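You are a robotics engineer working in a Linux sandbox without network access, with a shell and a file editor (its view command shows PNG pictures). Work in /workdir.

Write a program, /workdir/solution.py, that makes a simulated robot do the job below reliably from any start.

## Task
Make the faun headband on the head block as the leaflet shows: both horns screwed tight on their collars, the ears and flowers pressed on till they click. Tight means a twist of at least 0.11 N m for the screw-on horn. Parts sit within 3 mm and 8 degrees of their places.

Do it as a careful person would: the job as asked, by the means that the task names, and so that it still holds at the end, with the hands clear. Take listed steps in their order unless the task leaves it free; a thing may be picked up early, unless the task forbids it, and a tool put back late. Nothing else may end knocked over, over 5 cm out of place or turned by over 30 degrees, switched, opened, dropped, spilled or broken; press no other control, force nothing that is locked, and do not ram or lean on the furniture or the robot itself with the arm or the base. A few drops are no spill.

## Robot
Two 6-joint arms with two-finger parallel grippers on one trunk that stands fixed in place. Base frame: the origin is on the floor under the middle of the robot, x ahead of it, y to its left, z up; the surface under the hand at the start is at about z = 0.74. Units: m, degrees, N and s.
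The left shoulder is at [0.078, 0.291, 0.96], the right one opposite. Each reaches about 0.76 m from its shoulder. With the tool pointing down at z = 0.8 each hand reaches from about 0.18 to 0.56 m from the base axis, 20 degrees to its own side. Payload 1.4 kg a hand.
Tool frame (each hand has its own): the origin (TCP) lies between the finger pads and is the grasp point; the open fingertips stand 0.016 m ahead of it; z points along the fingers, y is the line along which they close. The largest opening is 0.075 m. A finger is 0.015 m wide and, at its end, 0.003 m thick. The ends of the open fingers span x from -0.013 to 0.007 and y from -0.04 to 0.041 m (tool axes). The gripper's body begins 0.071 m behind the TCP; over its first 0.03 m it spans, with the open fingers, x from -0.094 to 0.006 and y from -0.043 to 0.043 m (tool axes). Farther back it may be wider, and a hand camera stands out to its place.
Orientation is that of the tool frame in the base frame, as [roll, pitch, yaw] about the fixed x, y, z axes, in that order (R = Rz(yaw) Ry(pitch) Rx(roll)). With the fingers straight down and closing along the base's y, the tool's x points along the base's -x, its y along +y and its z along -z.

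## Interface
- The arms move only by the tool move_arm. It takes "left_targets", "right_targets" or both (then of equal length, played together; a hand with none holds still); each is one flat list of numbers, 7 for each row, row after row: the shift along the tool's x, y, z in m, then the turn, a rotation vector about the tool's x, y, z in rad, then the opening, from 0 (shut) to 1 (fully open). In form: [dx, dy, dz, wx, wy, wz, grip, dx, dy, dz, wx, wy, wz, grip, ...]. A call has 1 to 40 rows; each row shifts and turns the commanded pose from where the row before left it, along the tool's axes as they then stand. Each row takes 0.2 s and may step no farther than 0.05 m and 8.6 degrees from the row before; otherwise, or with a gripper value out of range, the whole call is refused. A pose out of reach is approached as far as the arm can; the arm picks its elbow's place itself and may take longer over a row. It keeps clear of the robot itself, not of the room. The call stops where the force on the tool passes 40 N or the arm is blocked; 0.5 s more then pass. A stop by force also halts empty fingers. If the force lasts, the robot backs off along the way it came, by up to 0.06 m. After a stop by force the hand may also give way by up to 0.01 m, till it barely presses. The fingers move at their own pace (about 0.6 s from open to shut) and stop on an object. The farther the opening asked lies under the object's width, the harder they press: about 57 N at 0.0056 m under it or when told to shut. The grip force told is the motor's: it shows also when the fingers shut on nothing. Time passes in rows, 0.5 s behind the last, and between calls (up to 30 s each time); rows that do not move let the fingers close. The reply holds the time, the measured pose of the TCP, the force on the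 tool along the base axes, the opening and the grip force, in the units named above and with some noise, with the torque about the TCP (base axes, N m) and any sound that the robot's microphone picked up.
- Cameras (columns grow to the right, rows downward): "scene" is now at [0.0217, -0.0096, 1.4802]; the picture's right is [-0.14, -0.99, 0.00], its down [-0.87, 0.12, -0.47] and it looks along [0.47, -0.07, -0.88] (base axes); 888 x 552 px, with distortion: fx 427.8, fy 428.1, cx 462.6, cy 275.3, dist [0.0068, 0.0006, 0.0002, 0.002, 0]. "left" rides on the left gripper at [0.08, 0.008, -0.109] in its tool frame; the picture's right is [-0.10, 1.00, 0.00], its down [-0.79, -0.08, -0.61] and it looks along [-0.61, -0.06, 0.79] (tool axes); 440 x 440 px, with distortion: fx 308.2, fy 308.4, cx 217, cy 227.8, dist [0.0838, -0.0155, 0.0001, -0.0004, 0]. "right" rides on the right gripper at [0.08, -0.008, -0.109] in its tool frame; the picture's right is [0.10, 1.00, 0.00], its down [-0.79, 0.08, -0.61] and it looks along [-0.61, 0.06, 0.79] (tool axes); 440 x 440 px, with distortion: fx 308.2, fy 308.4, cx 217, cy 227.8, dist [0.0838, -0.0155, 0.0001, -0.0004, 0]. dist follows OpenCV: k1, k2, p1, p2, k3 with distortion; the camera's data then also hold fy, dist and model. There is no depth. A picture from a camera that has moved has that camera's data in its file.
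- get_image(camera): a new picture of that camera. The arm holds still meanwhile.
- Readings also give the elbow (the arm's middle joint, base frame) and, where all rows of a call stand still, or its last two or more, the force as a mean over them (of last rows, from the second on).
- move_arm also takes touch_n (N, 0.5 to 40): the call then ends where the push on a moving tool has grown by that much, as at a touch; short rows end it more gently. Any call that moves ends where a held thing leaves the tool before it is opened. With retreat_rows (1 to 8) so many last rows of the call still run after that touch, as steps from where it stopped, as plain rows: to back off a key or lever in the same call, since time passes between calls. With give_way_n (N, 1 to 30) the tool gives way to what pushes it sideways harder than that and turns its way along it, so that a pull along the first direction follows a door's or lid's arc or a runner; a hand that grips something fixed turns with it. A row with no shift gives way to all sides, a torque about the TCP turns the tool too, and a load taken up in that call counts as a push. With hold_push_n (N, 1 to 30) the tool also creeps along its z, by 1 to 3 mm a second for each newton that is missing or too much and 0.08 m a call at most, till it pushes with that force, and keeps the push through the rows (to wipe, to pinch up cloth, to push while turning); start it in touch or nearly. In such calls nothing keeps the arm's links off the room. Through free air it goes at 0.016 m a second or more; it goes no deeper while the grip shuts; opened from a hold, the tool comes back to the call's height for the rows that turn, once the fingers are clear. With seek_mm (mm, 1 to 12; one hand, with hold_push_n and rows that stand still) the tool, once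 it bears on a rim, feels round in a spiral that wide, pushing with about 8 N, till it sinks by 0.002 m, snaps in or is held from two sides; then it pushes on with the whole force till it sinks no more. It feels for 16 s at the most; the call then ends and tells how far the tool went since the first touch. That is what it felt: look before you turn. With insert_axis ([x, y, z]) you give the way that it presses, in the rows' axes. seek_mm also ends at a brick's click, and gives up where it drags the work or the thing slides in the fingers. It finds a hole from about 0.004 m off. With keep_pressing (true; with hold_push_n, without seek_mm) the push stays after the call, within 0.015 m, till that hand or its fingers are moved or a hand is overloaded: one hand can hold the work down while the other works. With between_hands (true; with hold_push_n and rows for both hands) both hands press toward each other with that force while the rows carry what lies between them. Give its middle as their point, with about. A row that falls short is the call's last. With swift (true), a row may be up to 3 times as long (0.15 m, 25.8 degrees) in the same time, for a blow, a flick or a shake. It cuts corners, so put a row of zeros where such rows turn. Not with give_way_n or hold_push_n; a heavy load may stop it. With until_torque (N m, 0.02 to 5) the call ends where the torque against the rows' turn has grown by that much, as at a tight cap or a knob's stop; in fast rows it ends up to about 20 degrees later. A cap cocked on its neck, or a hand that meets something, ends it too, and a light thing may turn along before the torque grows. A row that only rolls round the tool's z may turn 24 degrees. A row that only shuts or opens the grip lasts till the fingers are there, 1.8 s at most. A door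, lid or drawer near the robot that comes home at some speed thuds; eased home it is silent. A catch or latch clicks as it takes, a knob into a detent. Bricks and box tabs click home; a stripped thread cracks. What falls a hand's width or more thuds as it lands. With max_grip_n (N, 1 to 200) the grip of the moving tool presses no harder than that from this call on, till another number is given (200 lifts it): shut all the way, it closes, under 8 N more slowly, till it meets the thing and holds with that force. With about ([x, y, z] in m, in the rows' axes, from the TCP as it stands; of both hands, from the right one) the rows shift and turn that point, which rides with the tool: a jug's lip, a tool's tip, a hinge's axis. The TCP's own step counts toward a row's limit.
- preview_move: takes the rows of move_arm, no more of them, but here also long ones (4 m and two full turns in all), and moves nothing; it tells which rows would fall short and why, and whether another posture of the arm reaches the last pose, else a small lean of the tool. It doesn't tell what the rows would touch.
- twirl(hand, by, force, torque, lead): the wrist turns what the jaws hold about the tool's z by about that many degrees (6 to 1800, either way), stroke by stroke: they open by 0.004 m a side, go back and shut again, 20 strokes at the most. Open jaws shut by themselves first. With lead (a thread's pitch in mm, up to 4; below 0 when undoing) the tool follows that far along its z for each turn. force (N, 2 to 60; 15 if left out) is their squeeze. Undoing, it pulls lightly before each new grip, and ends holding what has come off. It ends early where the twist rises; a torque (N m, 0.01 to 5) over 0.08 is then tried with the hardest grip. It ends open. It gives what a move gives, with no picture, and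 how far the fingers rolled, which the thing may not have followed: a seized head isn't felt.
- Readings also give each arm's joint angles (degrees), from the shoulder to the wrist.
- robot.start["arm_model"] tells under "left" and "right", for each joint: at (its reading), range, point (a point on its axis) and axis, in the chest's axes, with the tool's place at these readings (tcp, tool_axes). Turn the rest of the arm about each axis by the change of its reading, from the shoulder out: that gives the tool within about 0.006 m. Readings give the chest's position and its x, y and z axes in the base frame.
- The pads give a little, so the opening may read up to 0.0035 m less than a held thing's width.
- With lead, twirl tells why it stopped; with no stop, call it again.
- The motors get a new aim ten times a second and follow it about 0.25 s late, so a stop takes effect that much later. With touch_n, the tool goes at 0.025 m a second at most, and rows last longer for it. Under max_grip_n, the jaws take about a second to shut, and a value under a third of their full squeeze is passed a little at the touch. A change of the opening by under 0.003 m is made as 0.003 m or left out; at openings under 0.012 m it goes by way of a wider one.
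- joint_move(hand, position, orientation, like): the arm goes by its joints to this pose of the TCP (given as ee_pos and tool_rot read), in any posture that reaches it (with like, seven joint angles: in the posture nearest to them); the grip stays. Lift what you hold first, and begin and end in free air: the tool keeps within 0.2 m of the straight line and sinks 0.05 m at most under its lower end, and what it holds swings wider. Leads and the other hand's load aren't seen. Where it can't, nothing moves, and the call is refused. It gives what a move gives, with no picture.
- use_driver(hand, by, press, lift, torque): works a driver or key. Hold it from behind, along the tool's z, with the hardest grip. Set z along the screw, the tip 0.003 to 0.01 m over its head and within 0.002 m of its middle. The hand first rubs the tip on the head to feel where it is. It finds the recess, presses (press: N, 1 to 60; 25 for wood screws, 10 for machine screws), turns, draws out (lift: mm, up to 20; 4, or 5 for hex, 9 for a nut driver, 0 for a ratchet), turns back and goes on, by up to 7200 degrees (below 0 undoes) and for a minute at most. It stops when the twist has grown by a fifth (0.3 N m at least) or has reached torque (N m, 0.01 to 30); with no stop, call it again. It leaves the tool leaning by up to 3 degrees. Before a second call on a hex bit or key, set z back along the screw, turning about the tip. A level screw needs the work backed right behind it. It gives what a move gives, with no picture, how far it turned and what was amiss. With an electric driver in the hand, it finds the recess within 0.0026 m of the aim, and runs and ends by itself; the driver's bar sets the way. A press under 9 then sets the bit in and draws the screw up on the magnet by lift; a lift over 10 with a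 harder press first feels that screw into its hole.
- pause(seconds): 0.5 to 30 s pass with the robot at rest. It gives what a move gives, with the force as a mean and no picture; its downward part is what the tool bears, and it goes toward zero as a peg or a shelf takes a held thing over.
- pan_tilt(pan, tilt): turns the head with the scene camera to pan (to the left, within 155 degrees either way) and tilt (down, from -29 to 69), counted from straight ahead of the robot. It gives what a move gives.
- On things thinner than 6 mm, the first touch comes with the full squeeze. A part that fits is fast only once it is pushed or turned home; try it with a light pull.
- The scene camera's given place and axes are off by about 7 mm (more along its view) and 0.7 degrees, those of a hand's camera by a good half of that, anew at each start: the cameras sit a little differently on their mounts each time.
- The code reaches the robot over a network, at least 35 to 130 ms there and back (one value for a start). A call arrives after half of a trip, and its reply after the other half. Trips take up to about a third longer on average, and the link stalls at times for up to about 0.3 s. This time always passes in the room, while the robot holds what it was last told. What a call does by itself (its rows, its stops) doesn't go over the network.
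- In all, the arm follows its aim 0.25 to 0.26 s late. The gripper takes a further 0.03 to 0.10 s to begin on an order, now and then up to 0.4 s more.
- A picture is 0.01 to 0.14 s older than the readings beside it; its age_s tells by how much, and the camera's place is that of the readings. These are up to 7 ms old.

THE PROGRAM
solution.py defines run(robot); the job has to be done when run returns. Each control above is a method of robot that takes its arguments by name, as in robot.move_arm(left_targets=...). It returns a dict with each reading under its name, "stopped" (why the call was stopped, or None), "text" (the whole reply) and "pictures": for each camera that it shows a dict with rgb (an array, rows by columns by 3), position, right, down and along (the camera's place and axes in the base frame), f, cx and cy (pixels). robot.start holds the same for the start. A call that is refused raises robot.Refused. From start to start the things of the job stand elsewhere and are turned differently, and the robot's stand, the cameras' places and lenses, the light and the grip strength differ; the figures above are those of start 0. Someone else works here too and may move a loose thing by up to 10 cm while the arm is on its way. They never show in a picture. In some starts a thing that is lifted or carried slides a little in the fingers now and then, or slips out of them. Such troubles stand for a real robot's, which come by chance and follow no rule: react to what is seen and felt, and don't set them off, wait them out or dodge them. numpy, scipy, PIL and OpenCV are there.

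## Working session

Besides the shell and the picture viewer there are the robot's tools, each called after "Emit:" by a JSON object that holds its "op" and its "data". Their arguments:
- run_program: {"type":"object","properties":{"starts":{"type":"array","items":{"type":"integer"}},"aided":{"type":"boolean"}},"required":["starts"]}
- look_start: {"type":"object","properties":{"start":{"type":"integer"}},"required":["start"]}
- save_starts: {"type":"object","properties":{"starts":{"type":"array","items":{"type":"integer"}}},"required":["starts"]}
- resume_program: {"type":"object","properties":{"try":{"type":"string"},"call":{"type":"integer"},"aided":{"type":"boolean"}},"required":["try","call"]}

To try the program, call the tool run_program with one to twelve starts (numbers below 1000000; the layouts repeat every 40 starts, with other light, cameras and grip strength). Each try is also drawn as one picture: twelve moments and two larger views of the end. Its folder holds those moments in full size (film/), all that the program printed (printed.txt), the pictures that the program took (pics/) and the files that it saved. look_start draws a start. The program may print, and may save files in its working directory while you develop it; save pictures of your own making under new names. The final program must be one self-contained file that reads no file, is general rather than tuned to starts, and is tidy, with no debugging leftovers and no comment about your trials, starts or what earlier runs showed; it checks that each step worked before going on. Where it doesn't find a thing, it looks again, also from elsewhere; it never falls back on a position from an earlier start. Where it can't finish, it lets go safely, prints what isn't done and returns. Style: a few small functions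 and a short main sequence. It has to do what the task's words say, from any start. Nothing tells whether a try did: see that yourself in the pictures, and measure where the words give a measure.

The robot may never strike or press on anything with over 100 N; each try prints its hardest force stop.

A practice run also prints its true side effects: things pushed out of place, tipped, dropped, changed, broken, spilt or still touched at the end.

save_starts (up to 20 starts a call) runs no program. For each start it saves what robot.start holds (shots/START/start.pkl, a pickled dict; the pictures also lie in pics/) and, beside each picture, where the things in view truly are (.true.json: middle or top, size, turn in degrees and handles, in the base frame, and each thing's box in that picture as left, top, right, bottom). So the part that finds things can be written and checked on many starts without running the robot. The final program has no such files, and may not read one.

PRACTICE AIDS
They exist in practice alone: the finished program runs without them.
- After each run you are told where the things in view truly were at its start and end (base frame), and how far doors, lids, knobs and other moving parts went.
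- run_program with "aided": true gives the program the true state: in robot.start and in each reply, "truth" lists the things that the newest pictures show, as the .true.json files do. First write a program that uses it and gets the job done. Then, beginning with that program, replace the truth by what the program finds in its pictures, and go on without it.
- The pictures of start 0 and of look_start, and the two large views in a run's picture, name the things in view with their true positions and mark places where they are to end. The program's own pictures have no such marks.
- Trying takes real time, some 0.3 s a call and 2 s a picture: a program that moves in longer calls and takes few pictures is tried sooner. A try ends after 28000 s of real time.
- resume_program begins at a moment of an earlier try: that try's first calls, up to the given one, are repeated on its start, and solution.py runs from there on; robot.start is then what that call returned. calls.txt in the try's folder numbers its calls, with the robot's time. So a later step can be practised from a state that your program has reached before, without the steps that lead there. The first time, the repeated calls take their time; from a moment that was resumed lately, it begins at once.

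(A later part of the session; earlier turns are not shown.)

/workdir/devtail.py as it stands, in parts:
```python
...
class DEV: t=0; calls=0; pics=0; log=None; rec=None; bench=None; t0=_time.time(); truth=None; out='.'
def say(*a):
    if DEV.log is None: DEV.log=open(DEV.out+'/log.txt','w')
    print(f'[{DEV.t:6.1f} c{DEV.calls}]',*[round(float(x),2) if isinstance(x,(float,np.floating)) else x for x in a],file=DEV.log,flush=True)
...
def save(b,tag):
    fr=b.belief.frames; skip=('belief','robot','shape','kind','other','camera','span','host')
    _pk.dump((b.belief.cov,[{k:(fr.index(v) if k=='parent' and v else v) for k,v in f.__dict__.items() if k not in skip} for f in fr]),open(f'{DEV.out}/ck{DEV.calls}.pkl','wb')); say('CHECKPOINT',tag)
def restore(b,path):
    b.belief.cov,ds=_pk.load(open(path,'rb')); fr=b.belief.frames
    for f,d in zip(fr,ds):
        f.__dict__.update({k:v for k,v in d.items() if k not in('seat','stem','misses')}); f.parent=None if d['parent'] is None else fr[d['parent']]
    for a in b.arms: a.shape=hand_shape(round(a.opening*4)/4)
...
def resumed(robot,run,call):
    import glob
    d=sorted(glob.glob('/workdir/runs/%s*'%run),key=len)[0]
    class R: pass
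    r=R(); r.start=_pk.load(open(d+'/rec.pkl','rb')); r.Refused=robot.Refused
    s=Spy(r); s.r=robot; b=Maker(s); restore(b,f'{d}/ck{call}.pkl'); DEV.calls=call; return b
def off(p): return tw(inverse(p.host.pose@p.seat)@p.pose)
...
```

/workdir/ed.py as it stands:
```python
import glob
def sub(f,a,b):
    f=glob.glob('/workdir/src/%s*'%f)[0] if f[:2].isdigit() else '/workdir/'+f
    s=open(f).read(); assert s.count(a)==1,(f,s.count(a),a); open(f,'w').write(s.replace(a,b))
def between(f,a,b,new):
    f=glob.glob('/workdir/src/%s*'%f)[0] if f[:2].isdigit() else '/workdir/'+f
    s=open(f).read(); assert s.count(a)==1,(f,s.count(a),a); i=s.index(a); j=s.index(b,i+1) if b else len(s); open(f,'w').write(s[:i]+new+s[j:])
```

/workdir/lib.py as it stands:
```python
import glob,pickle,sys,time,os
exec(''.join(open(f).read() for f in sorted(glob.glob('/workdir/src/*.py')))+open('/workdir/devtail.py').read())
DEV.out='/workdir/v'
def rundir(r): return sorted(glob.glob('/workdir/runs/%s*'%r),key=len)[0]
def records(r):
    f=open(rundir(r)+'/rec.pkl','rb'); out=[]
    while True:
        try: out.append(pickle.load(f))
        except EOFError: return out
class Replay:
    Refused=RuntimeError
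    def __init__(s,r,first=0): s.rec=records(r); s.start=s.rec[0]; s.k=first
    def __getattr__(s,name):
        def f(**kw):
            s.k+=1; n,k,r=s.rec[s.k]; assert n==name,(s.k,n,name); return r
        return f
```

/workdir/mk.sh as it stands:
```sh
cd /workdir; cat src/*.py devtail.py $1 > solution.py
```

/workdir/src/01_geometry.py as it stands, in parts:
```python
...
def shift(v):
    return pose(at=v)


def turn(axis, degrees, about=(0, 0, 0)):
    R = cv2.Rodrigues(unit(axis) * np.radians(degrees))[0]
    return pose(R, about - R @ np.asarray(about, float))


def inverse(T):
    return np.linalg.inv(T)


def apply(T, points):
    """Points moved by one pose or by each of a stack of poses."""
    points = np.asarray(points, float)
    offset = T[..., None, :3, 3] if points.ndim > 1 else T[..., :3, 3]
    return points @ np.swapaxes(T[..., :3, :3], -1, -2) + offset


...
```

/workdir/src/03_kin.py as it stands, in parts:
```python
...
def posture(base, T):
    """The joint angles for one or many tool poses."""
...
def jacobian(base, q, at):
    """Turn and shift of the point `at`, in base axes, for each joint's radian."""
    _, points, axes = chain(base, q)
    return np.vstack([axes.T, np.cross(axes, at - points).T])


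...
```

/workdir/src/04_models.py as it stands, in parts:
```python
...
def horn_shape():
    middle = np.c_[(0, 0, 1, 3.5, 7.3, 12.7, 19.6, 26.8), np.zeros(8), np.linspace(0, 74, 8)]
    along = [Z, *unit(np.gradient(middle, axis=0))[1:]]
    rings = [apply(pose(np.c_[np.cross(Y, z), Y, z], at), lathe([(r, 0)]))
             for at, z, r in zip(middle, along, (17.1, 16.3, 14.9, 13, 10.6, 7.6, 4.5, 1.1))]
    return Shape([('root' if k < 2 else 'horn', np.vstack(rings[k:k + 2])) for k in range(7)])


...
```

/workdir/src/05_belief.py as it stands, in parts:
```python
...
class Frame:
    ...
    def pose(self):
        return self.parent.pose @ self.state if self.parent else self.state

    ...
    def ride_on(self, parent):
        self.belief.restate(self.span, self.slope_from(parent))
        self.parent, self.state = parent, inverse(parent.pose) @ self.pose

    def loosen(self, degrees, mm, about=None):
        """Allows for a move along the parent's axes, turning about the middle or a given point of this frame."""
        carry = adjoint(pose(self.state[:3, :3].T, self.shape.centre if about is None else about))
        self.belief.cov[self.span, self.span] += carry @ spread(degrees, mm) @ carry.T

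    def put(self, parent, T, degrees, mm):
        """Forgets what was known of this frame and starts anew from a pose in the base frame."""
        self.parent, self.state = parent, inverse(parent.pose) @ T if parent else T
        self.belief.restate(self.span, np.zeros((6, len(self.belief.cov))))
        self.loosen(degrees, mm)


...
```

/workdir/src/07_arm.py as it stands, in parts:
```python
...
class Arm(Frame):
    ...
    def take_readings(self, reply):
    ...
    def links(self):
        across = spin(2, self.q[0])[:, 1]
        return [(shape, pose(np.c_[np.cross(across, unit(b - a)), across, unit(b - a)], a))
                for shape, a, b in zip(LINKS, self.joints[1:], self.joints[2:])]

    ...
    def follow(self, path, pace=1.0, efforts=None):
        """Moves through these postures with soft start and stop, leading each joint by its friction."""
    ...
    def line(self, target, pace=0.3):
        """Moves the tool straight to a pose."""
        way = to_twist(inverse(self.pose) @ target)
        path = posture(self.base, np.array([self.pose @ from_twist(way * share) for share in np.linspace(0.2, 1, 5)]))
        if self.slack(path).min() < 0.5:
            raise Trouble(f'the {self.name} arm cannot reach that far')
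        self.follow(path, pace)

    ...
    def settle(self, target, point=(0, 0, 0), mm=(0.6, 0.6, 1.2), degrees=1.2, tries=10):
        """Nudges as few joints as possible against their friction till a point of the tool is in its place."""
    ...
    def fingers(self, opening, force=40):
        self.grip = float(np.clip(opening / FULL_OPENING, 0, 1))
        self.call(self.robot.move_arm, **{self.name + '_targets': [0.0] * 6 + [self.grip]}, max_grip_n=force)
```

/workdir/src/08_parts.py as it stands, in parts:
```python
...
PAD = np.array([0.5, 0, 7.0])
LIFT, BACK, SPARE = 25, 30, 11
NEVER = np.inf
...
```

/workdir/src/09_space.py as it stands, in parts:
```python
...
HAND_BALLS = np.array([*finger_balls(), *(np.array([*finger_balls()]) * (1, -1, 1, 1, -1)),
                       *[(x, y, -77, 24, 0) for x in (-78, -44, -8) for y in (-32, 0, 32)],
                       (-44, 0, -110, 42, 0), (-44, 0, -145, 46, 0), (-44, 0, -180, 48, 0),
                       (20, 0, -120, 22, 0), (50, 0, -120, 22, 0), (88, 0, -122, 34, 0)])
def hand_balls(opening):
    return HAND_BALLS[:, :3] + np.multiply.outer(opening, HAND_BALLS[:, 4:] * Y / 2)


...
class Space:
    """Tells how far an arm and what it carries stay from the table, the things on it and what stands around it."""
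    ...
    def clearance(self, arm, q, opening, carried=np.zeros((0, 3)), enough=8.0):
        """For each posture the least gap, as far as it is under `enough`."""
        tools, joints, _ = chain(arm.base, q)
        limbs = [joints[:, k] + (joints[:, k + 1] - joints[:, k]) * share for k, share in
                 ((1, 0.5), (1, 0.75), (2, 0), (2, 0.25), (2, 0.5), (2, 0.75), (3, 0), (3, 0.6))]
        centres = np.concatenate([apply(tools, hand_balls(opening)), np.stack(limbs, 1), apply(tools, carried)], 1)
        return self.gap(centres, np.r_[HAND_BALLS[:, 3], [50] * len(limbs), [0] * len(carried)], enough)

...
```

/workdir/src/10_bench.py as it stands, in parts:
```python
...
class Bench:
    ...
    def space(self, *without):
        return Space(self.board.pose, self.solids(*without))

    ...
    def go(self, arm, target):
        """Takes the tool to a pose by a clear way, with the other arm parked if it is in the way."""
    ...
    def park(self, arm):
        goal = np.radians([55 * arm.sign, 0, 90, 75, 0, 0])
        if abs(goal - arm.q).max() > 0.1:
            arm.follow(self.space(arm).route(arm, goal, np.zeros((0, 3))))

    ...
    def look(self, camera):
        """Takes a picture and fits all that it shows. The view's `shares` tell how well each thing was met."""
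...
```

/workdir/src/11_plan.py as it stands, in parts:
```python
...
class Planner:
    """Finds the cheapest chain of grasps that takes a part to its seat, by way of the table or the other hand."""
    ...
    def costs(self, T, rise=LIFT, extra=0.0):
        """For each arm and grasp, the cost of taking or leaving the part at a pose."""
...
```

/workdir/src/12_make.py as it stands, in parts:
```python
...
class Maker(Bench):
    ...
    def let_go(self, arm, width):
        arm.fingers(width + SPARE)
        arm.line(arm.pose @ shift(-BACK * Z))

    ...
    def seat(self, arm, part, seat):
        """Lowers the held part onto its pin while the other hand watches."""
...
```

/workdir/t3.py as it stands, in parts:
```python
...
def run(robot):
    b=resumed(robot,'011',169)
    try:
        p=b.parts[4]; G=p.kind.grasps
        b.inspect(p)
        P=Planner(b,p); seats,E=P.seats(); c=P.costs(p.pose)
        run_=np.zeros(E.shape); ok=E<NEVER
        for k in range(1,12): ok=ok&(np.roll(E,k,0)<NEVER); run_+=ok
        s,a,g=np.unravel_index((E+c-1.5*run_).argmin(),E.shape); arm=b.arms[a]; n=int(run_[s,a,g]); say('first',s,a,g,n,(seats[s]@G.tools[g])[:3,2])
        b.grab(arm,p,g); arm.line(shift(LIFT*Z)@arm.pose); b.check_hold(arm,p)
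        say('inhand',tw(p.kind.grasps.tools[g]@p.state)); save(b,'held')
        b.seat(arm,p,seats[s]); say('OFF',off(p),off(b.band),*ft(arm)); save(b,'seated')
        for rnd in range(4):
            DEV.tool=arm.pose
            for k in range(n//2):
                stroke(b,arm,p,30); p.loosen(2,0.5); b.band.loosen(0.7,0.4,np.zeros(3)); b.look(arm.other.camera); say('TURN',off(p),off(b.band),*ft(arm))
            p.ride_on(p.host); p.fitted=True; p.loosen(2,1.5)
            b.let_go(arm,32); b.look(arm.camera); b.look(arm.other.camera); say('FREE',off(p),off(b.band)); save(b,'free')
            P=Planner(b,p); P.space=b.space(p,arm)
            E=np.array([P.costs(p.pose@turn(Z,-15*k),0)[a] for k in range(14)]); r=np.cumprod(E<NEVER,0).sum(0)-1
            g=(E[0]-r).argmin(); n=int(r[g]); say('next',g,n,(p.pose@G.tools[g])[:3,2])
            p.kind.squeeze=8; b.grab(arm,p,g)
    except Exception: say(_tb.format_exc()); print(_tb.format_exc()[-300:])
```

View /workdir/v/m.png

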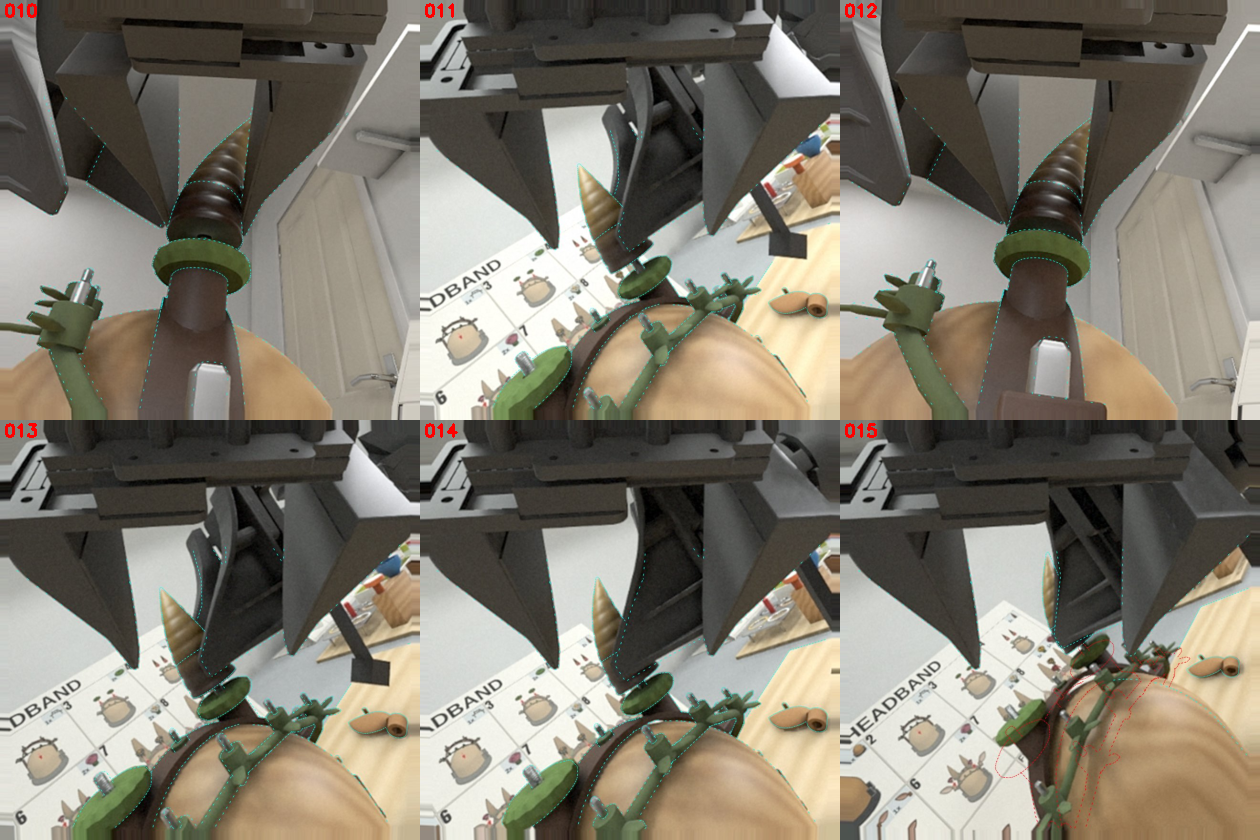

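View /workdir/runs/013_start0/film.png

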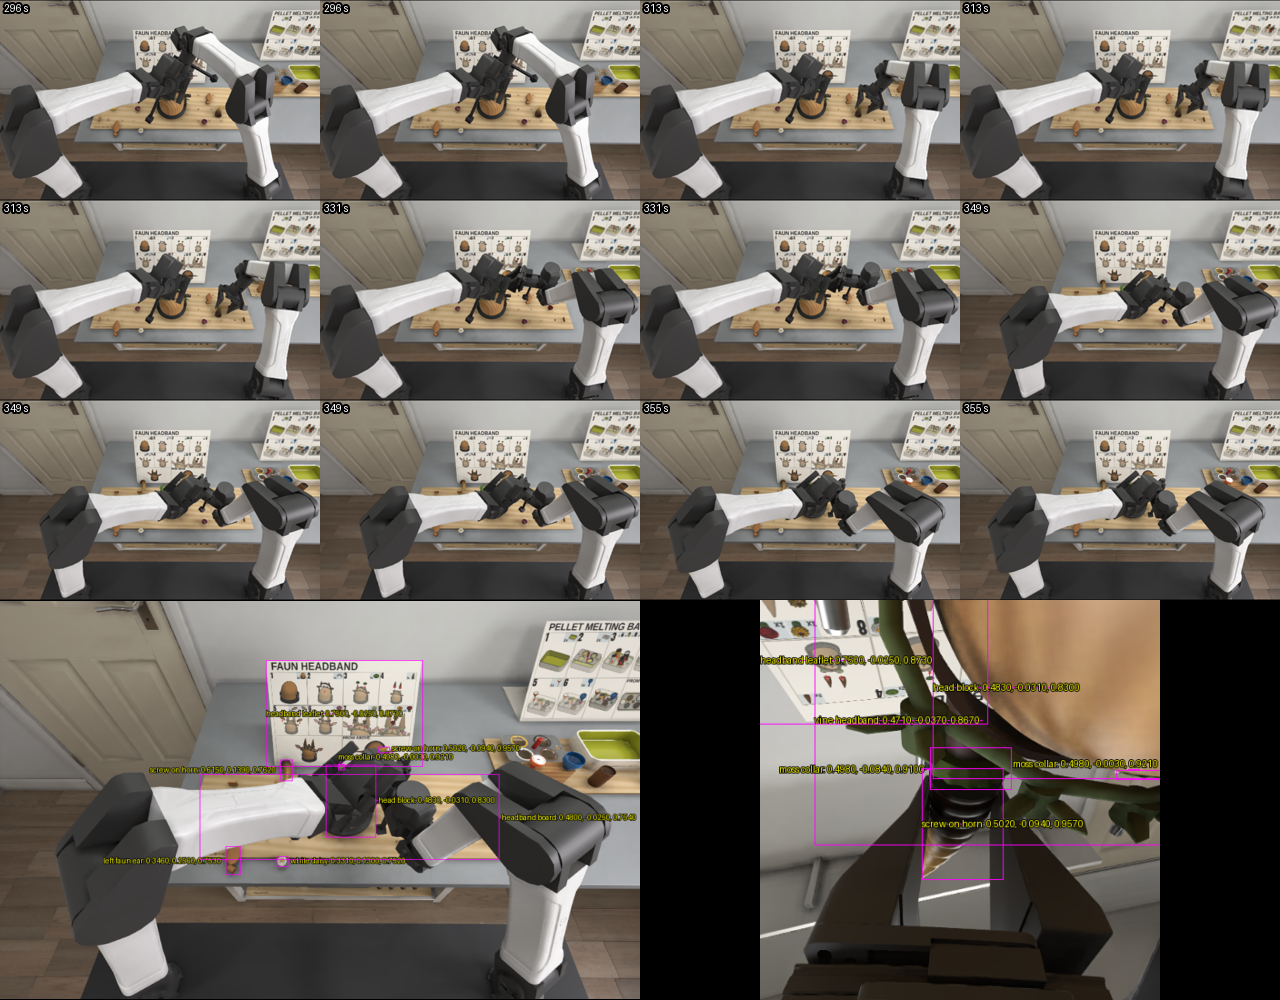

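```bash
cd /workdir && cat > a6.py <<'E'
from lib import *
R=Replay('013'); b=Maker(R); restore(b,rundir('013')+'/ck200.pkl')
for k,rec in enumerate(R.rec[1:],170):
    n,kw,r=rec
    if n=='move_arm' and k>=198:
        for a in b.arms: a.take_readings(r)
        L,Rr=b.arms
        A=apply(L.pose,hand_balls(L.opening)); B=apply(Rr.pose,hand_balls(Rr.opening))
        D=np.linalg.norm(A[:,None]-B,axis=2)-HAND_BALLS[:,3]-HAND_BALLS[:,3:4]; i,j=np.unravel_index(D.argmin(),D.shape)
        sp=Space(b.board.pose@shift(-500*Z),[(L.shape,L.pose),*L.links()])
        print(k,D.min().round(),HAND_BALLS[i],HAND_BALLS[j],sp.clearance(Rr,Rr.q[None],32,enough=99),b.space(Rr,L,b.parts[4]).clearance(Rr,Rr.q[None],32,enough=99),r['left_ft_force'],r['left_wrist_torque'],r['right_ft_force'],np.degrees(Rr.q).round(),np.degrees(L.q).round(1))
print(Rr.joints,L.joints,L.camera.pose[:3,3],Rr.camera.pose[:3,3])
E
python a6.py; python -c "
import cv2
a=cv2.imread('runs/013_start0/film/11_355s.png'); b=cv2.imread('runs/013_start0/film/06_331s.png'); print(a.shape)
h,w=a.shape[:2]
import numpy as np
f=lambda i:cv2.resize((255*(i[int(h*.28):int(h*.72),int(w*.42):int(w*.84)]/255)**.6).astype('uint8'),(640,420),interpolation=2)
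cv2.imwrite('v/m.png',np.hstack([f(b),f(a)]))"
```

```text
198 24.0 [-5.36 -1.23 11.    2.   -1.  ] [  2.48   8.25 -35.     9.24   1.  ] [24.93] [11.29] [-0.4, 1.2, -1.5] [0.01, 0.02, 0.02] [-0.2, -0.1, 0.5] [  9.  37. 125. -80. -69.   8.] [-55.5  23.7 102.7   1.1 -34.2  11.4]
201 -14.0 [-41.12  -8.25 -35.     9.24  -1.  ] [-44.  32. -77.  24.   0.] [-10.05] [9.18] [-1.8, 1.8, 0.5] [-0.23, -0.04, -0.32] [1.6, -1.0, -0.7] [ 18.  27. 143. -83. -31.   3.] [-55.5  23.6 102.7   1.7 -34.5  11.9]
203 -16.0 [-63.62 -11.24 -49.    12.47  -1.  ] [ -44.    0. -110.   42.    0.] [-4.13] [2.78] [-11.5, 14.6, 8.9] [-1.61, -0.12, -2.13] [11.2, -12.0, -3.3] [ 31.  25. 145. -82.  15.   5.] [-55.2  20.4 102.9  11.  -37.3  14.1]
205 -17.0 [-63.62 -11.24 -49.    12.47  -1.  ] [ -44.    0. -110.   42.    0.] [-3.14] [2.77] [-10.8, 16.1, 9.6] [-1.78, -0.14, -2.12] [8.4, -16.0, 1.0] [ 33.  26. 144. -82.  22.   6.] [-54.9  20.3 102.9  10.7 -38.2  14. ]
[[  60.   -300.    959.9 ]
 [  76.74 -289.05  959.9 ]
 [ 174.23 -225.25 1196.8 ]
 [ 258.96 -169.81  965.78]
 [ 320.93 -129.25  968.2 ]
 [ 320.93 -129.25  968.2 ]] [[  60.    300.    959.9 ]
 [  71.5   283.64  959.9 ]
 [ 124.18  208.73 1207.51]
 [ 261.04   14.11 1123.74]
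 [ 291.78  -29.62 1072.42]
 [ 291.78  -29.62 1072.42]] [303.11  62.32 974.87] [ 382.27 -111.6   846.73]
(400, 640, 3)
```

View /workdir/v/m.png

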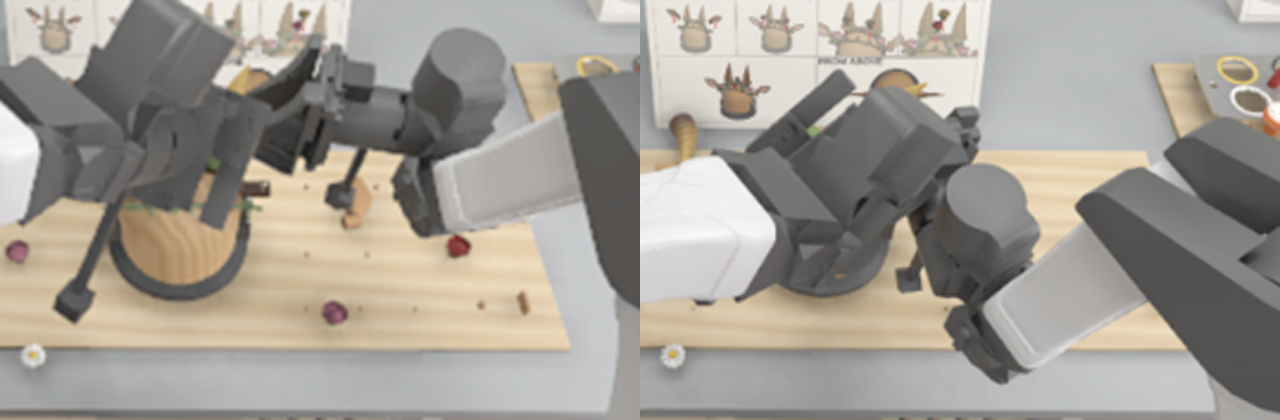

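```bash
cd /workdir && python - <<'E'
from ed import *
between('t3.py',"    b=resumed","        for rnd",'''    b=resumed(robot,'013',200)
    try:
        p=b.parts[4]; G=p.kind.grasps; a=1; arm=b.arms[1]; n=6
        b.park(arm.other)
''')
sub('t3.py',"b.look(arm.other.camera); say('TURN'","b.look(arm.camera); say('TURN'")
sub('t3.py',"b.look(arm.camera); b.look(arm.other.camera);","b.look(arm.camera);")
sub('t3.py',"range(4)","range(7)")
sub('t3.py',"[-300:]","[-100:]")
E
sh mk.sh t3.py
```

```text
(no output)
```

Emit:
{"op": "resume_program", "data": {"try": "013_start0", "call": 200, "aided": true}}

```text
start 0: the program ran to its end; ended at 617 s after 142 calls; force stops 0; side effects: fb horn1 is still touched; picture: runs/014_start0/film.png
truly, at the start (base frame, m): vine headband middle [0.535, 0.23, 0.815], turned -90.0 degrees; moss collar middle [0.467, -0.432, 0.754], turned -49.0 degrees; moss collar middle [0.584, -0.186, 0.754], turned -167.0 degrees; screw-on horn middle [0.615, 0.139, 0.762], turned 90.0 degrees; left faun ear middle [0.346, 0.256, 0.753], turned 151.0 degrees; screw-on horn middle [0.447, -0.282, 0.761], turned 36.0 degrees; right faun ear middle [0.531, -0.239, 0.754], turned 13.0 degrees; red rose middle [0.461, -0.344, 0.761], turned -28.0 degrees; white daisy middle [0.413, 0.412, 0.752], turned -103.0 degrees; white daisy middle [0.331, 0.13, 0.752], turned -147.0 degrees; pink rose middle [0.453, 0.158, 0.761], turned 65.0 degrees; pink rose middle [0.377, -0.192, 0.761], turned -17.0 degrees; yellow sunflower middle [0.459, 0.292, 0.761], turned -85.0 degrees; head block middle [0.48, -0.025, 0.824], turned -90.0 degrees; dial thermometer middle [0.588, -0.555, 0.801], turned -90.0 degrees; headband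 board middle [0.48, -0.025, 0.754], turned -90.0 degrees
truly, at the end (base frame, m): vine headband middle [0.46, -0.024, 0.855], turned -90.0 degrees; moss collar middle [0.479, 0.016, 0.907], turned 57.0 degrees; moss collar middle [0.479, -0.066, 0.907], turned -174.0 degrees; screw-on horn middle [0.615, 0.14, 0.762], turned 90.0 degrees; left faun ear middle [0.345, 0.256, 0.752], turned 152.0 degrees; screw-on horn middle [0.475, -0.07, 0.953], turned 143.0 degrees; right faun ear middle [0.531, -0.238, 0.754], turned 14.0 degrees; red rose middle [0.461, -0.344, 0.761], turned -28.0 degrees; white daisy middle [0.413, 0.412, 0.752], turned -103.0 degrees; white daisy middle [0.331, 0.13, 0.752], turned -147.0 degrees; pink rose middle [0.453, 0.158, 0.761], turned 65.0 degrees; pink rose middle [0.377, -0.192, 0.761], turned -17.0 degrees; yellow sunflower middle [0.459, 0.292, 0.761], turned -85.0 degrees; head block middle [0.48, -0.025, 0.824], turned -90.0 degrees; headband board middle [0.48, -0.025, 0.754], turned -90.0 degrees; headband leaflet middle [0.75, -0.025, 0.873], turned -90.0 degrees
```

```bash
cd /workdir && cut -c1-170 runs/014_start0/log.txt | grep -v " pic"; tail -3 runs/013_start0/calls.txt | cut -c1-100
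```

```text
[ 357.9 c203] TURN [ -1.1  -0.7 -73.3  -0.   -0.2   6.8] [ 0.  -0.1 -0.6  0.3  0.2 -0.1] [ 2.  -0.1 -0.7] [ 0.03 -0.06  0.07]
[ 361.7 c205] TURN [  -1.    -0.3 -102.8   -0.5   -0.4    6.3] [-0.   0.4 -0.5  0.  -0.   0. ] [-0.9 -0.2 -0.6] [-0.08  0.06  0.05]
[ 365.4 c207] TURN [  -0.9   -0.  -131.8   -0.3    0.     6.3] [-0.2  0.3 -0.6 -0.3  0.1  0.1] [-0.5  0.1  0.9] [-0.04  0.04  0.04]
[ 368.9 c210] FREE [  -1.2    0.2 -131.8   -0.8    0.     6. ] [-0.   0.3 -0.5 -0.4  0.5  0.1]
[ 368.9 c210] CHECKPOINT free
[ 368.9 c210] next 445 8 [ 0.14  0.69 -0.71]
[ 387.8 c219]   settle right True 3 [-0.02 -0.17  0.69] [-0.6 -0.3  0.2]
[ 389.9 c220]   fingers right (0, 8) -> 32.3 7.5
[ 393.0 c222] TURN [   2.1    1.9 -161.2    0.2    0.3    6.1] [-0.  -0.  -0.5 -0.2  0.5 -0. ] [-0.7  0.4 -0.8] [-0.07  0.02  0.  ]
[ 396.9 c224] TURN [ -2.5  -1.3 168.5   0.   -0.    6.1] [-0.1 -0.1 -0.5  0.3 -0.   0.2] [ 0.   0.1 -0.5] [ 0.    0.07 -0.03]
[ 400.8 c226] TURN [ -2.6  -0.7 138.4  -1.    0.1   6.4] [-0.2  0.8 -0.3  0.6  0.1  0.5] [-0.8  0.5  0.1] [-0.03 -0.05 -0.05]
[ 404.6 c228] TURN [ -2.4   0.1 108.4  -1.2   1.1   6.5] [ 0.1  0.8 -0.3  0.3 -0.3  0.9] [-3.6 -3.9 -0.4] [-0.08 -0.09  0.03]
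[ 408.0 c231] FREE [ -2.2   0.2 109.4  -1.4   0.3   6.2] [ 0.   0.5 -0.2  0.1 -0.4  0.7]
[ 408.0 c231] CHECKPOINT free
[ 408.0 c231] next 121 9 [-0.04  0.86 -0.52]
[ 427.2 c240]   settle right True 3 [ 0.39 -0.04  0.36] [-0.7 -0.2 -0.2]
[ 428.8 c241]   fingers right (0, 8) -> 32.0 9.5
[ 432.0 c243] TURN [ 0.6 -2.  78.2 -0.3  0.6  6. ] [-0.   0.1 -0.4 -0.9 -0.2 -0.3] [ 1.1 -0.1 -0.4] [-0.07  0.04  0.06]
[ 435.9 c245] TURN [ 0.5 -2.1 49.  -0.5 -0.2  6. ] [-0.5  0.2 -0.7 -0.9 -0.  -0.1] [-0.1  0.   0.3] [ 0.01 -0.05  0.04]
[ 439.7 c247] TURN [ 0.2 -2.2 19.3 -1.4 -0.2  5.8] [-0.4  0.6 -0.8 -0.8 -0.1 -0.1] [-0.5 -1.5 -0.4] [ 0.02 -0.01  0.01]
[ 443.4 c249] TURN [ -0.2  -2.5 -10.7  -2.    1.    5.6] [ 0.2  1.1 -0.5 -0.7 -0.   0.6] [-2.5 -5.2 -0.7] [ 0.02 -0.06  0.06]
[ 446.9 c252] FREE [ -0.2  -3.1 -10.2  -1.8   1.1   6.4] [ 0.   0.9 -0.4 -0.7  0.1  0.4]
[ 446.9 c252] CHECKPOINT free
[ 446.9 c252] next 291 9 [-0.05  0.96 -0.27]
[ 464.5 c260]   settle right True 2 [0.41 0.56 0.48] [ 0.6 -0.8 -0.5]
[ 466.1 c261]   fingers right (0, 8) -> 31.8 9.1
[ 469.3 c263] TURN [ -1.7  -1.4 -43.7   0.3   1.2   6. ] [-0.1 -0.8 -0.2 -1.   0.1 -0. ] [-0.4  0.1 -0.2] [0.06 0.04 0.06]
[ 473.1 c265] TURN [ -2.   -0.5 -73.3   0.6   0.7   5.6] [-0.3 -0.9 -0.3 -0.8 -0.2  0.3] [-1.  -0.1 -0.9] [ 0.06 -0.04 -0.05]
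[ 476.8 c267] TURN [  -1.    -0.  -101.2    0.5    0.1    5.2] [-0.5 -0.  -0.7 -0.9 -0.4  0.5] [ 0.   0.1 -0.3] [ 0.12 -0.04  0.02]
[ 480.5 c269] TURN [  -1.4    0.7 -129.3   -0.6    0.4    4.9] [-0.2 -0.  -0.9 -0.8  0.2  0.3] [-2.1 -5.  -0.7] [ 0.12 -0.07  0.08]
[ 483.9 c272] FREE [  -1.7    1.4 -129.4   -1.3    0.5    4.9] [-0.1  0.  -0.9 -0.7  0.6  0.3]
[ 483.9 c272] CHECKPOINT free
[ 483.9 c272] next 467 9 [-0.07  0.97 -0.25]
[ 501.3 c279]   settle right True 1 [0.87 0.18 0.58] [ 1.  -0.3 -0.2]
[ 502.9 c280]   fingers right (0, 8) -> 32.3 10.6
[ 506.1 c282] TURN [  -2.3   -0.5 -160.7   -0.6   -0.1    5. ] [ 0.1 -0.6 -0.3 -0.4  0.8  0.2] [-0.4 -0.5 -0.5] [ 0.09 -0.06  0.04]
[ 509.8 c284] TURN [  2.5  -0.6 169.6  -0.8  -0.    4.9] [-0.1 -0.3 -0.7 -0.4  0.6  0.1] [ 0.9  0.4 -0.7] [-0.06  0.06  0.  ]
[ 513.5 c286] TURN [  1.1  -1.  140.4  -1.1   0.3   4.7] [-0.1 -0.4 -0.7 -0.6  0.4  0.3] [-1.1 -1.  -0.5] [ 0.05 -0.01  0.03]
[ 517.2 c288] TURN [  0.8  -0.4 109.9  -0.9   0.7   4.3] [ 0.2 -0.1 -1.  -0.5  0.8  0.2] [-0.9 -0.5  0.4] [-0.03  0.06  0.07]
[ 520.7 c291] FREE [  1.5  -0.2 109.6  -1.5   1.    4.5] [ 0.2 -0.1 -1.1 -0.5  0.9  0.2]
[ 520.7 c291] CHECKPOINT free
[ 520.7 c291] next 121 9 [-0.05  0.88 -0.48]
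[ 537.6 c298]   settle right True 1 [ 0.88 -0.84  0.02] [ 0.4 -0.1 -0.5]
[ 539.2 c299]   fingers right (0, 8) -> 31.8 12.2
[ 542.4 c301] TURN [ 0.8 -2.9 82.7  0.8  1.3  5.3] [ 0.1 -0.4 -0.5 -0.5  1.  -0.1] [ 1.2 -0.3  0.8] [-0.1   0.08  0.05]
[ 546.1 c303] TURN [ 0.6 -2.6 52.9  0.4  0.3  5.2] [-0.1 -0.4 -0.4 -0.4  0.9 -0.4] [-2.4 -2.   0.4] [-0.04  0.01  0.01]
[ 549.8 c305] TURN [ 0.2 -2.1 23.1 -0.4 -0.1  5. ] [-0.2 -0.4 -0.7 -0.4  0.8 -0.3] [-1.2 -1.8 -0.4] [ 0.04 -0.03  0.04]
[ 553.4 c307] TURN [-0.4 -2.2 -6.7 -0.8  0.5  4.8] [-0.  -0.  -0.7 -0.4  0.8  0.2] [-1.2 -2.4 -0.4] [-0.03 -0.01  0.05]
[ 556.8 c310] FREE [-0.4 -2.2 -7.1 -0.8  0.5  4.9] [-0.1 -0.  -0.7 -0.3  0.7  0.3]
[ 556.8 c310] CHECKPOINT free
[ 556.8 c310] next 291 9 [-0.09  0.96 -0.27]
[ 574.3 c318]   settle right True 2 [-0.07 -0.22  0.42] [ 0.6 -0.2 -0.5]
[ 575.7 c319]   fingers right (0, 8) -> 32.0 7.1
[ 578.9 c321] TURN [ -1.5  -0.7 -39.5  -0.1  -0.    4.5] [-0.  -0.6 -0.4 -0.4  0.8 -0. ] [ 2.  -0.6 -1. ] [-0.02  0.02  0.02]
[ 582.6 c323] TURN [ -1.8   0.2 -70.3  -0.6  -0.2   4.3] [-0.3 -0.4 -0.6 -0.2  0.5  0.3] [-1.8 -0.5 -0.5] [ 0.02  0.04 -0.02]
[ 586.4 c325] TURN [  -0.4    0.6 -100.1   -0.5    0.4    4. ] [-0.3  0.2 -0.9 -0.4  0.3  0.4] [-0.9  0.2 -0.1] [ 0.11 -0.03  0.02]
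[ 590.0 c327] TURN [  -1.     1.6 -129.1   -0.9    0.8    3.6] [-0.2  0.2 -0.9 -0.4  0.6  0.6] [-0.6 -1.8  0. ] [ 0.07 -0.02  0.09]
[ 593.6 c330] FREE [  -1.3    1.9 -129.2   -1.3    0.2    3.5] [-0.2  0.2 -1.  -0.4  0.4  0.3]
[ 593.6 c330] CHECKPOINT free
[ 593.6 c330] next 467 9 [-0.07  0.97 -0.24]
[ 615.8 c341]   settle right False 5 [ 1.34  0.2  -0.41] [0.2 0.2 0.2]
[ 617.4 c342]   fingers right (0, 8) -> 32.2 11.7
203 353.0 s move_arm
204 353.1 s get_image
205 355.0 s move_arm
```

```bash
cd /workdir && cat > t3.py <<'E'
def ft(a): return np.array(DEV.last[a.name+'_ft_force']),np.array(DEV.last[a.name+'_wrist_torque'])
def stroke(b,arm,p,deg,sink=0.15):
    A=b.band.pose@p.seat
    tools=np.array([shift(-sink*s*Z)@turn(A[:3,2],-deg*s,A[:3,3])@DEV.tool for s in np.linspace(0,1,12)[1:]]); DEV.tool=tools[-1]
    arm.follow(posture(arm.base,tools),0.7)
def hoff(p):
    T=inverse(p.host.pose@p.seat)@p.pose; return np.r_[np.degrees(T[2,:2]),np.degrees(np.arctan2(T[1,0],T[0,0])),T[:3,3]].round(1)
def run(robot):
    b=resumed(robot,'014',330)
    try:
        p=b.parts[4]; G=p.kind.grasps; a=1; arm=b.arms[1]; tight=0
        for rnd in range(14):
            P=Planner(b,p); P.space=b.space(p,arm)
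            E=np.array([P.costs(p.pose@turn(Z,-15*k),0)[a] for k in range(14)]); r=np.cumprod(E<NEVER,0).sum(0)-1
            g=(E[0]-r).argmin(); n=int(r[g]); say('next',g,n,(p.pose@G.tools[g])[:3,2])
            b.go(arm,p.pose@G.tools[g]@shift(-BACK*Z)); arm.line(p.pose@G.tools[g]); arm.settle(p.pose@G.tools[g],PAD,1,2,3)
            arm.fingers(0,[6,6,10,15,22,30][tight]); p.ride_on(arm); p.loosen(2,0.5); DEV.tool=arm.pose; y0=hoff(p)[2]
            steps=[15]*4 if tight else [30]*(n//2) if hoff(p)[5]<1.5 else [15*n]
            for d in steps:
                stroke(b,arm,p,d,d/240*(not tight)); y=hoff(p)[2]; p.loosen((1,1,12),0.5,np.zeros(3)); b.band.loosen(0.7,0.4,np.zeros(3)); b.look(arm.camera); say('TURN',hoff(p),off(b.band),*ft(arm))
                if abs((hoff(p)[2]-y+180)%360-180)>8 and not tight: tight=0.5; break
            if tight: tight=int(tight)+1
            p.ride_on(p.host); p.loosen(2,1.5)
            b.let_go(arm,32); b.look(arm.camera); say('FREE',hoff(p),off(b.band)); save(b,'free')
            if tight>5: break
    except Exception: say(_tb.format_exc()); print(_tb.format_exc()[-100:])
    print(_time.time()-DEV.t0,_time.process_time(),DEV.pics)
E
sh mk.sh t3.py
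```

```text
(no output)
```

Emit:
{"op": "resume_program", "data": {"try": "014_start0", "call": 330, "aided": true}}

```text
start 0: the program ran to its end; ended at 786 s after 68 calls; force stops 0; side effects: fb horn1 is still touched; picture: runs/015_start0/film.png
truly, at the start (base frame, m): vine headband middle [0.535, 0.23, 0.815], turned -90.0 degrees; moss collar middle [0.467, -0.432, 0.754], turned -49.0 degrees; moss collar middle [0.584, -0.186, 0.754], turned -167.0 degrees; screw-on horn middle [0.615, 0.139, 0.762], turned 90.0 degrees; left faun ear middle [0.346, 0.256, 0.753], turned 151.0 degrees; screw-on horn middle [0.447, -0.282, 0.761], turned 36.0 degrees; right faun ear middle [0.531, -0.239, 0.754], turned 13.0 degrees; red rose middle [0.461, -0.344, 0.761], turned -28.0 degrees; white daisy middle [0.413, 0.412, 0.752], turned -103.0 degrees; white daisy middle [0.331, 0.13, 0.752], turned -147.0 degrees; pink rose middle [0.453, 0.158, 0.761], turned 65.0 degrees; pink rose middle [0.377, -0.192, 0.761], turned -17.0 degrees; yellow sunflower middle [0.459, 0.292, 0.761], turned -85.0 degrees; head block middle [0.48, -0.025, 0.824], turned -90.0 degrees; dial thermometer middle [0.588, -0.555, 0.801], turned -90.0 degrees; headband board middle [0.48, -0.025, 0.754], turned -90.0 degrees
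truly, at the end (base frame, m): vine headband middle [0.463, -0.024, 0.857], turned -90.0 degrees; moss collar middle [0.486, 0.017, 0.908], turned 57.0 degrees; moss collar middle [0.486, -0.065, 0.908], turned -174.0 degrees; screw-on horn middle [0.615, 0.14, 0.762], turned 89.0 degrees; left faun ear middle [0.344, 0.256, 0.752], turned 152.0 degrees; screw-on horn middle [0.493, -0.065, 0.951], turned -85.0 degrees; right faun ear middle [0.531, -0.238, 0.754], turned 14.0 degrees; red rose middle [0.461, -0.344, 0.761], turned -28.0 degrees; white daisy middle [0.413, 0.412, 0.752], turned -103.0 degrees; white daisy middle [0.331, 0.13, 0.752], turned -147.0 degrees; pink rose middle [0.453, 0.158, 0.761], turned 65.0 degrees; pink rose middle [0.377, -0.192, 0.761], turned -17.0 degrees; yellow sunflower middle [0.459, 0.292, 0.761], turned -85.0 degrees; head block middle [0.48, -0.025, 0.824], turned -90.0 degrees; headband board middle [0.48, -0.025, 0.754], turned -90.0 degrees; headband leaflet middle [0.75, -0.025, 0.873], turned -90.0 degrees
the {self.name} arm cannot reach that far')
<run_path>.Trouble: the right arm cannot reach that far

795.852285861969 26.084051723 13
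```

```bash
cd /workdir && cut -c1-170 runs/015_start0/log.txt | grep -vE " pic|CHECKP|settle|next" | tr -s ' '
```

```text
[ 612.7 c335] fingers right (0, 6) -> 32.3 7.0
[ 619.9 c337] TURN [-0.8 -3.7 95.7 0.9 0.6 3. ] [ 0.2 1.3 -0.7 -0.4 0.5 0.5] [-0.2 2.6 0.1] [-0.05 -0.06 0.01]
[ 623.5 c340] FREE [ -0.6 -1.8 100.5 -1.2 0.4 5. ] [ 0.2 1.3 -0.8 -0.3 0.3 0.5]
[ 638.2 c343] fingers right (0, 6) -> 32.3 6.7
[ 645.4 c345] TURN [ 1.9 0.4 -33.5 -0.8 0.9 4. ] [ 0.1 2.3 -0.5 -0.1 0.5 0.6] [ 0. 1. -0.6] [-0.04 0.09 0.05]
[ 649.0 c348] FREE [ 4.9 1.1 -34.3 -2.5 0.1 4.4] [ 0.1 2.4 -0.5 -0.3 0.2 0.5]
[ 666.9 c354] fingers right (0, 6) -> 32.2 8.4
[ 674.1 c356] TURN [ 4.5 1.6 -169.7 4.7 -0.5 6.8] [-0.1 1.9 -0.4 -0.4 0.6 1.3] [0.4 1. 0.3] [-0.05 -0.09 -0.04]
[ 677.8 c359] FREE [ 2.7 -3.4 -172.3 3.1 -2.1 7.4] [ 0. 0.6 -0.5 -0.1 0.8 1.3]
[ 693.8 c363] fingers right (0, 6) -> 32.3 5.6
[ 701.0 c365] TURN [-2.1 -6.4 53.3 -2. -2.1 3.5] [ 0.4 -0.2 -1.3 0.1 0.6 2. ] [-0.9 -3.1 -0.1] [-0.15 -0.02 0.05]
[ 704.7 c368] FREE [ 0.2 -3.4 52.5 0.1 0.2 2.1] [ 0.3 -0.2 -0.9 -0.2 0.7 1.7]
[ 720.9 c374] fingers right (0, 6) -> 31.8 8.1
[ 728.2 c376] TURN [ 1.5 0.5 -80.1 1.3 -1. 2.2] [-0.2 0.9 -0.5 -0.2 1. 1.2] [-2. -3.1 -0.3] [-0.06 -0.08 0.04]
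[ 731.8 c379] FREE [ 1.4 0.6 -78.3 -0.1 -1.8 1.7] [-0.2 0.9 -0.5 -0.3 0.8 1.1]
[ 748.2 c384] fingers right (0, 6) -> 32.6 6.9
[ 755.4 c386] TURN [ -0.1 0.1 146.4 -3.3 0.3 2.1] [-0.3 2. -0.3 -0.4 1. 0.9] [ 0.1 -0.2 -0.1] [-0.03 0.05 0.01]
[ 758.8 c389] FREE [ -2.7 -1.3 148.1 -4.1 0.2 1.9] [-0.3 2.1 -0.3 -0.3 0.7 0.8]
[ 776.0 c395] fingers right (0, 6) -> 32.5 6.7
[ 784.2 c397] TURN [ 0.2 -2.2 0.1 0.4 0.3 1.7] [-0.4 4. 0.2 0.2 0.6 1. ] [-5.2 -6.3 0.3] [ 0.47 -0.51 -0.01]
[ 785.8 c398] Traceback (most recent call last):
 File "solution.py", line 1429, in run
 b.let_go(arm,32); b.look(arm.camera); say('FREE',hoff(p),off(b.band)); save(b,'free')
 ~~~~~~~~^^^^^^^^
 File "solution.py", line 1294, in let_go
 arm.line(arm.pose @ shift(-BACK * Z))
 ~~~~~~~~^^^^^^^^^^^^^^^^^^^^^^^^^^^^^
 File "solution.py", line 755, in line
 raise Trouble(f'the {self.name} arm cannot reach that far')
<run_path>.Trouble: the right arm cannot reach that far
```

```bash
cd /workdir && python - <<'E'
from ed import *
sub('t3.py',"resumed(robot,'014',330)","resumed(robot,'015',389)")
sub('t3.py',"A=b.band.pose@p.seat\n","A=b.board.pose@b.band.seat@p.seat\n")
sub('t3.py',"arm.follow(posture(arm.base,tools),0.7)","arm.follow(posture(arm.base,tools),0.7,lambda q:jacobian(arm.base,q,A[:3,3]).T@np.r_[0,0,0,0,0,-1.5])")
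sub('t3.py',"n=int(r[g]);","n=min(int(r[g]),6);")
sub('t3.py',"            P=Planner","            p.put(b.band,b.band.pose@p.seat@shift(1*Z)@turn(Z,hoff(p)[2]),(1,1,3),0.5)\n            P=Planner")
sub('t3.py',"if hoff(p)[5]<1.5 else [15*n]","")
sub('t3.py',"[15]*4","[15]*2")
sub('t3.py',"[6,6,10,15,22,30]","[6,6,10,15,22,30,45]")
sub('t3.py',"tight>5","tight>6")
E
sh mk.sh t3.py
```

```text
(no output)
```

Emit:
{"op": "resume_program", "data": {"try": "015_start0", "call": 389, "aided": true}}

```text
start 0: the program ran to its end; ended at 1108 s after 177 calls; force stops 0; side effects: fb horn1 is still touched; picture: runs/016_start0/film.png
truly, at the start (base frame, m): vine headband middle [0.535, 0.23, 0.815], turned -90.0 degrees; moss collar middle [0.467, -0.432, 0.754], turned -49.0 degrees; moss collar middle [0.584, -0.186, 0.754], turned -167.0 degrees; screw-on horn middle [0.615, 0.139, 0.762], turned 90.0 degrees; left faun ear middle [0.346, 0.256, 0.753], turned 151.0 degrees; screw-on horn middle [0.447, -0.282, 0.761], turned 36.0 degrees; right faun ear middle [0.531, -0.239, 0.754], turned 13.0 degrees; red rose middle [0.461, -0.344, 0.761], turned -28.0 degrees; white daisy middle [0.413, 0.412, 0.752], turned -103.0 degrees; white daisy middle [0.331, 0.13, 0.752], turned -147.0 degrees; pink rose middle [0.453, 0.158, 0.761], turned 65.0 degrees; pink rose middle [0.377, -0.192, 0.761], turned -17.0 degrees; yellow sunflower middle [0.459, 0.292, 0.761], turned -85.0 degrees; head block middle [0.48, -0.025, 0.824], turned -90.0 degrees; dial thermometer middle [0.588, -0.555, 0.801], turned -90.0 degrees; headband board middle [0.48, -0.025, 0.754], turned -90.0 degrees
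truly, at the end (base frame, m): vine headband middle [0.456, -0.027, 0.855], turned -96.0 degrees; moss collar middle [0.475, 0.012, 0.908], turned 50.0 degrees; moss collar middle [0.466, -0.069, 0.908], turned -179.0 degrees; screw-on horn middle [0.615, 0.14, 0.762], turned 89.0 degrees; left faun ear middle [0.343, 0.257, 0.752], turned 153.0 degrees; screw-on horn middle [0.467, -0.073, 0.95], turned -140.0 degrees; right faun ear middle [0.531, -0.238, 0.754], turned 14.0 degrees; red rose middle [0.461, -0.344, 0.761], turned -28.0 degrees; white daisy middle [0.413, 0.412, 0.752], turned -103.0 degrees; white daisy middle [0.331, 0.13, 0.752], turned -147.0 degrees; pink rose middle [0.453, 0.158, 0.761], turned 65.0 degrees; pink rose middle [0.377, -0.192, 0.761], turned -17.0 degrees; yellow sunflower middle [0.459, 0.292, 0.761], turned -85.0 degrees; head block middle [0.479, -0.03, 0.824], turned -96.0 degrees; headband board middle [0.48, -0.025, 0.754], turned -90.0 degrees; headband leaflet middle [0.75, -0.025, 0.873], turned -90.0 degrees
1013.8752639293671 61.484526534 50
```

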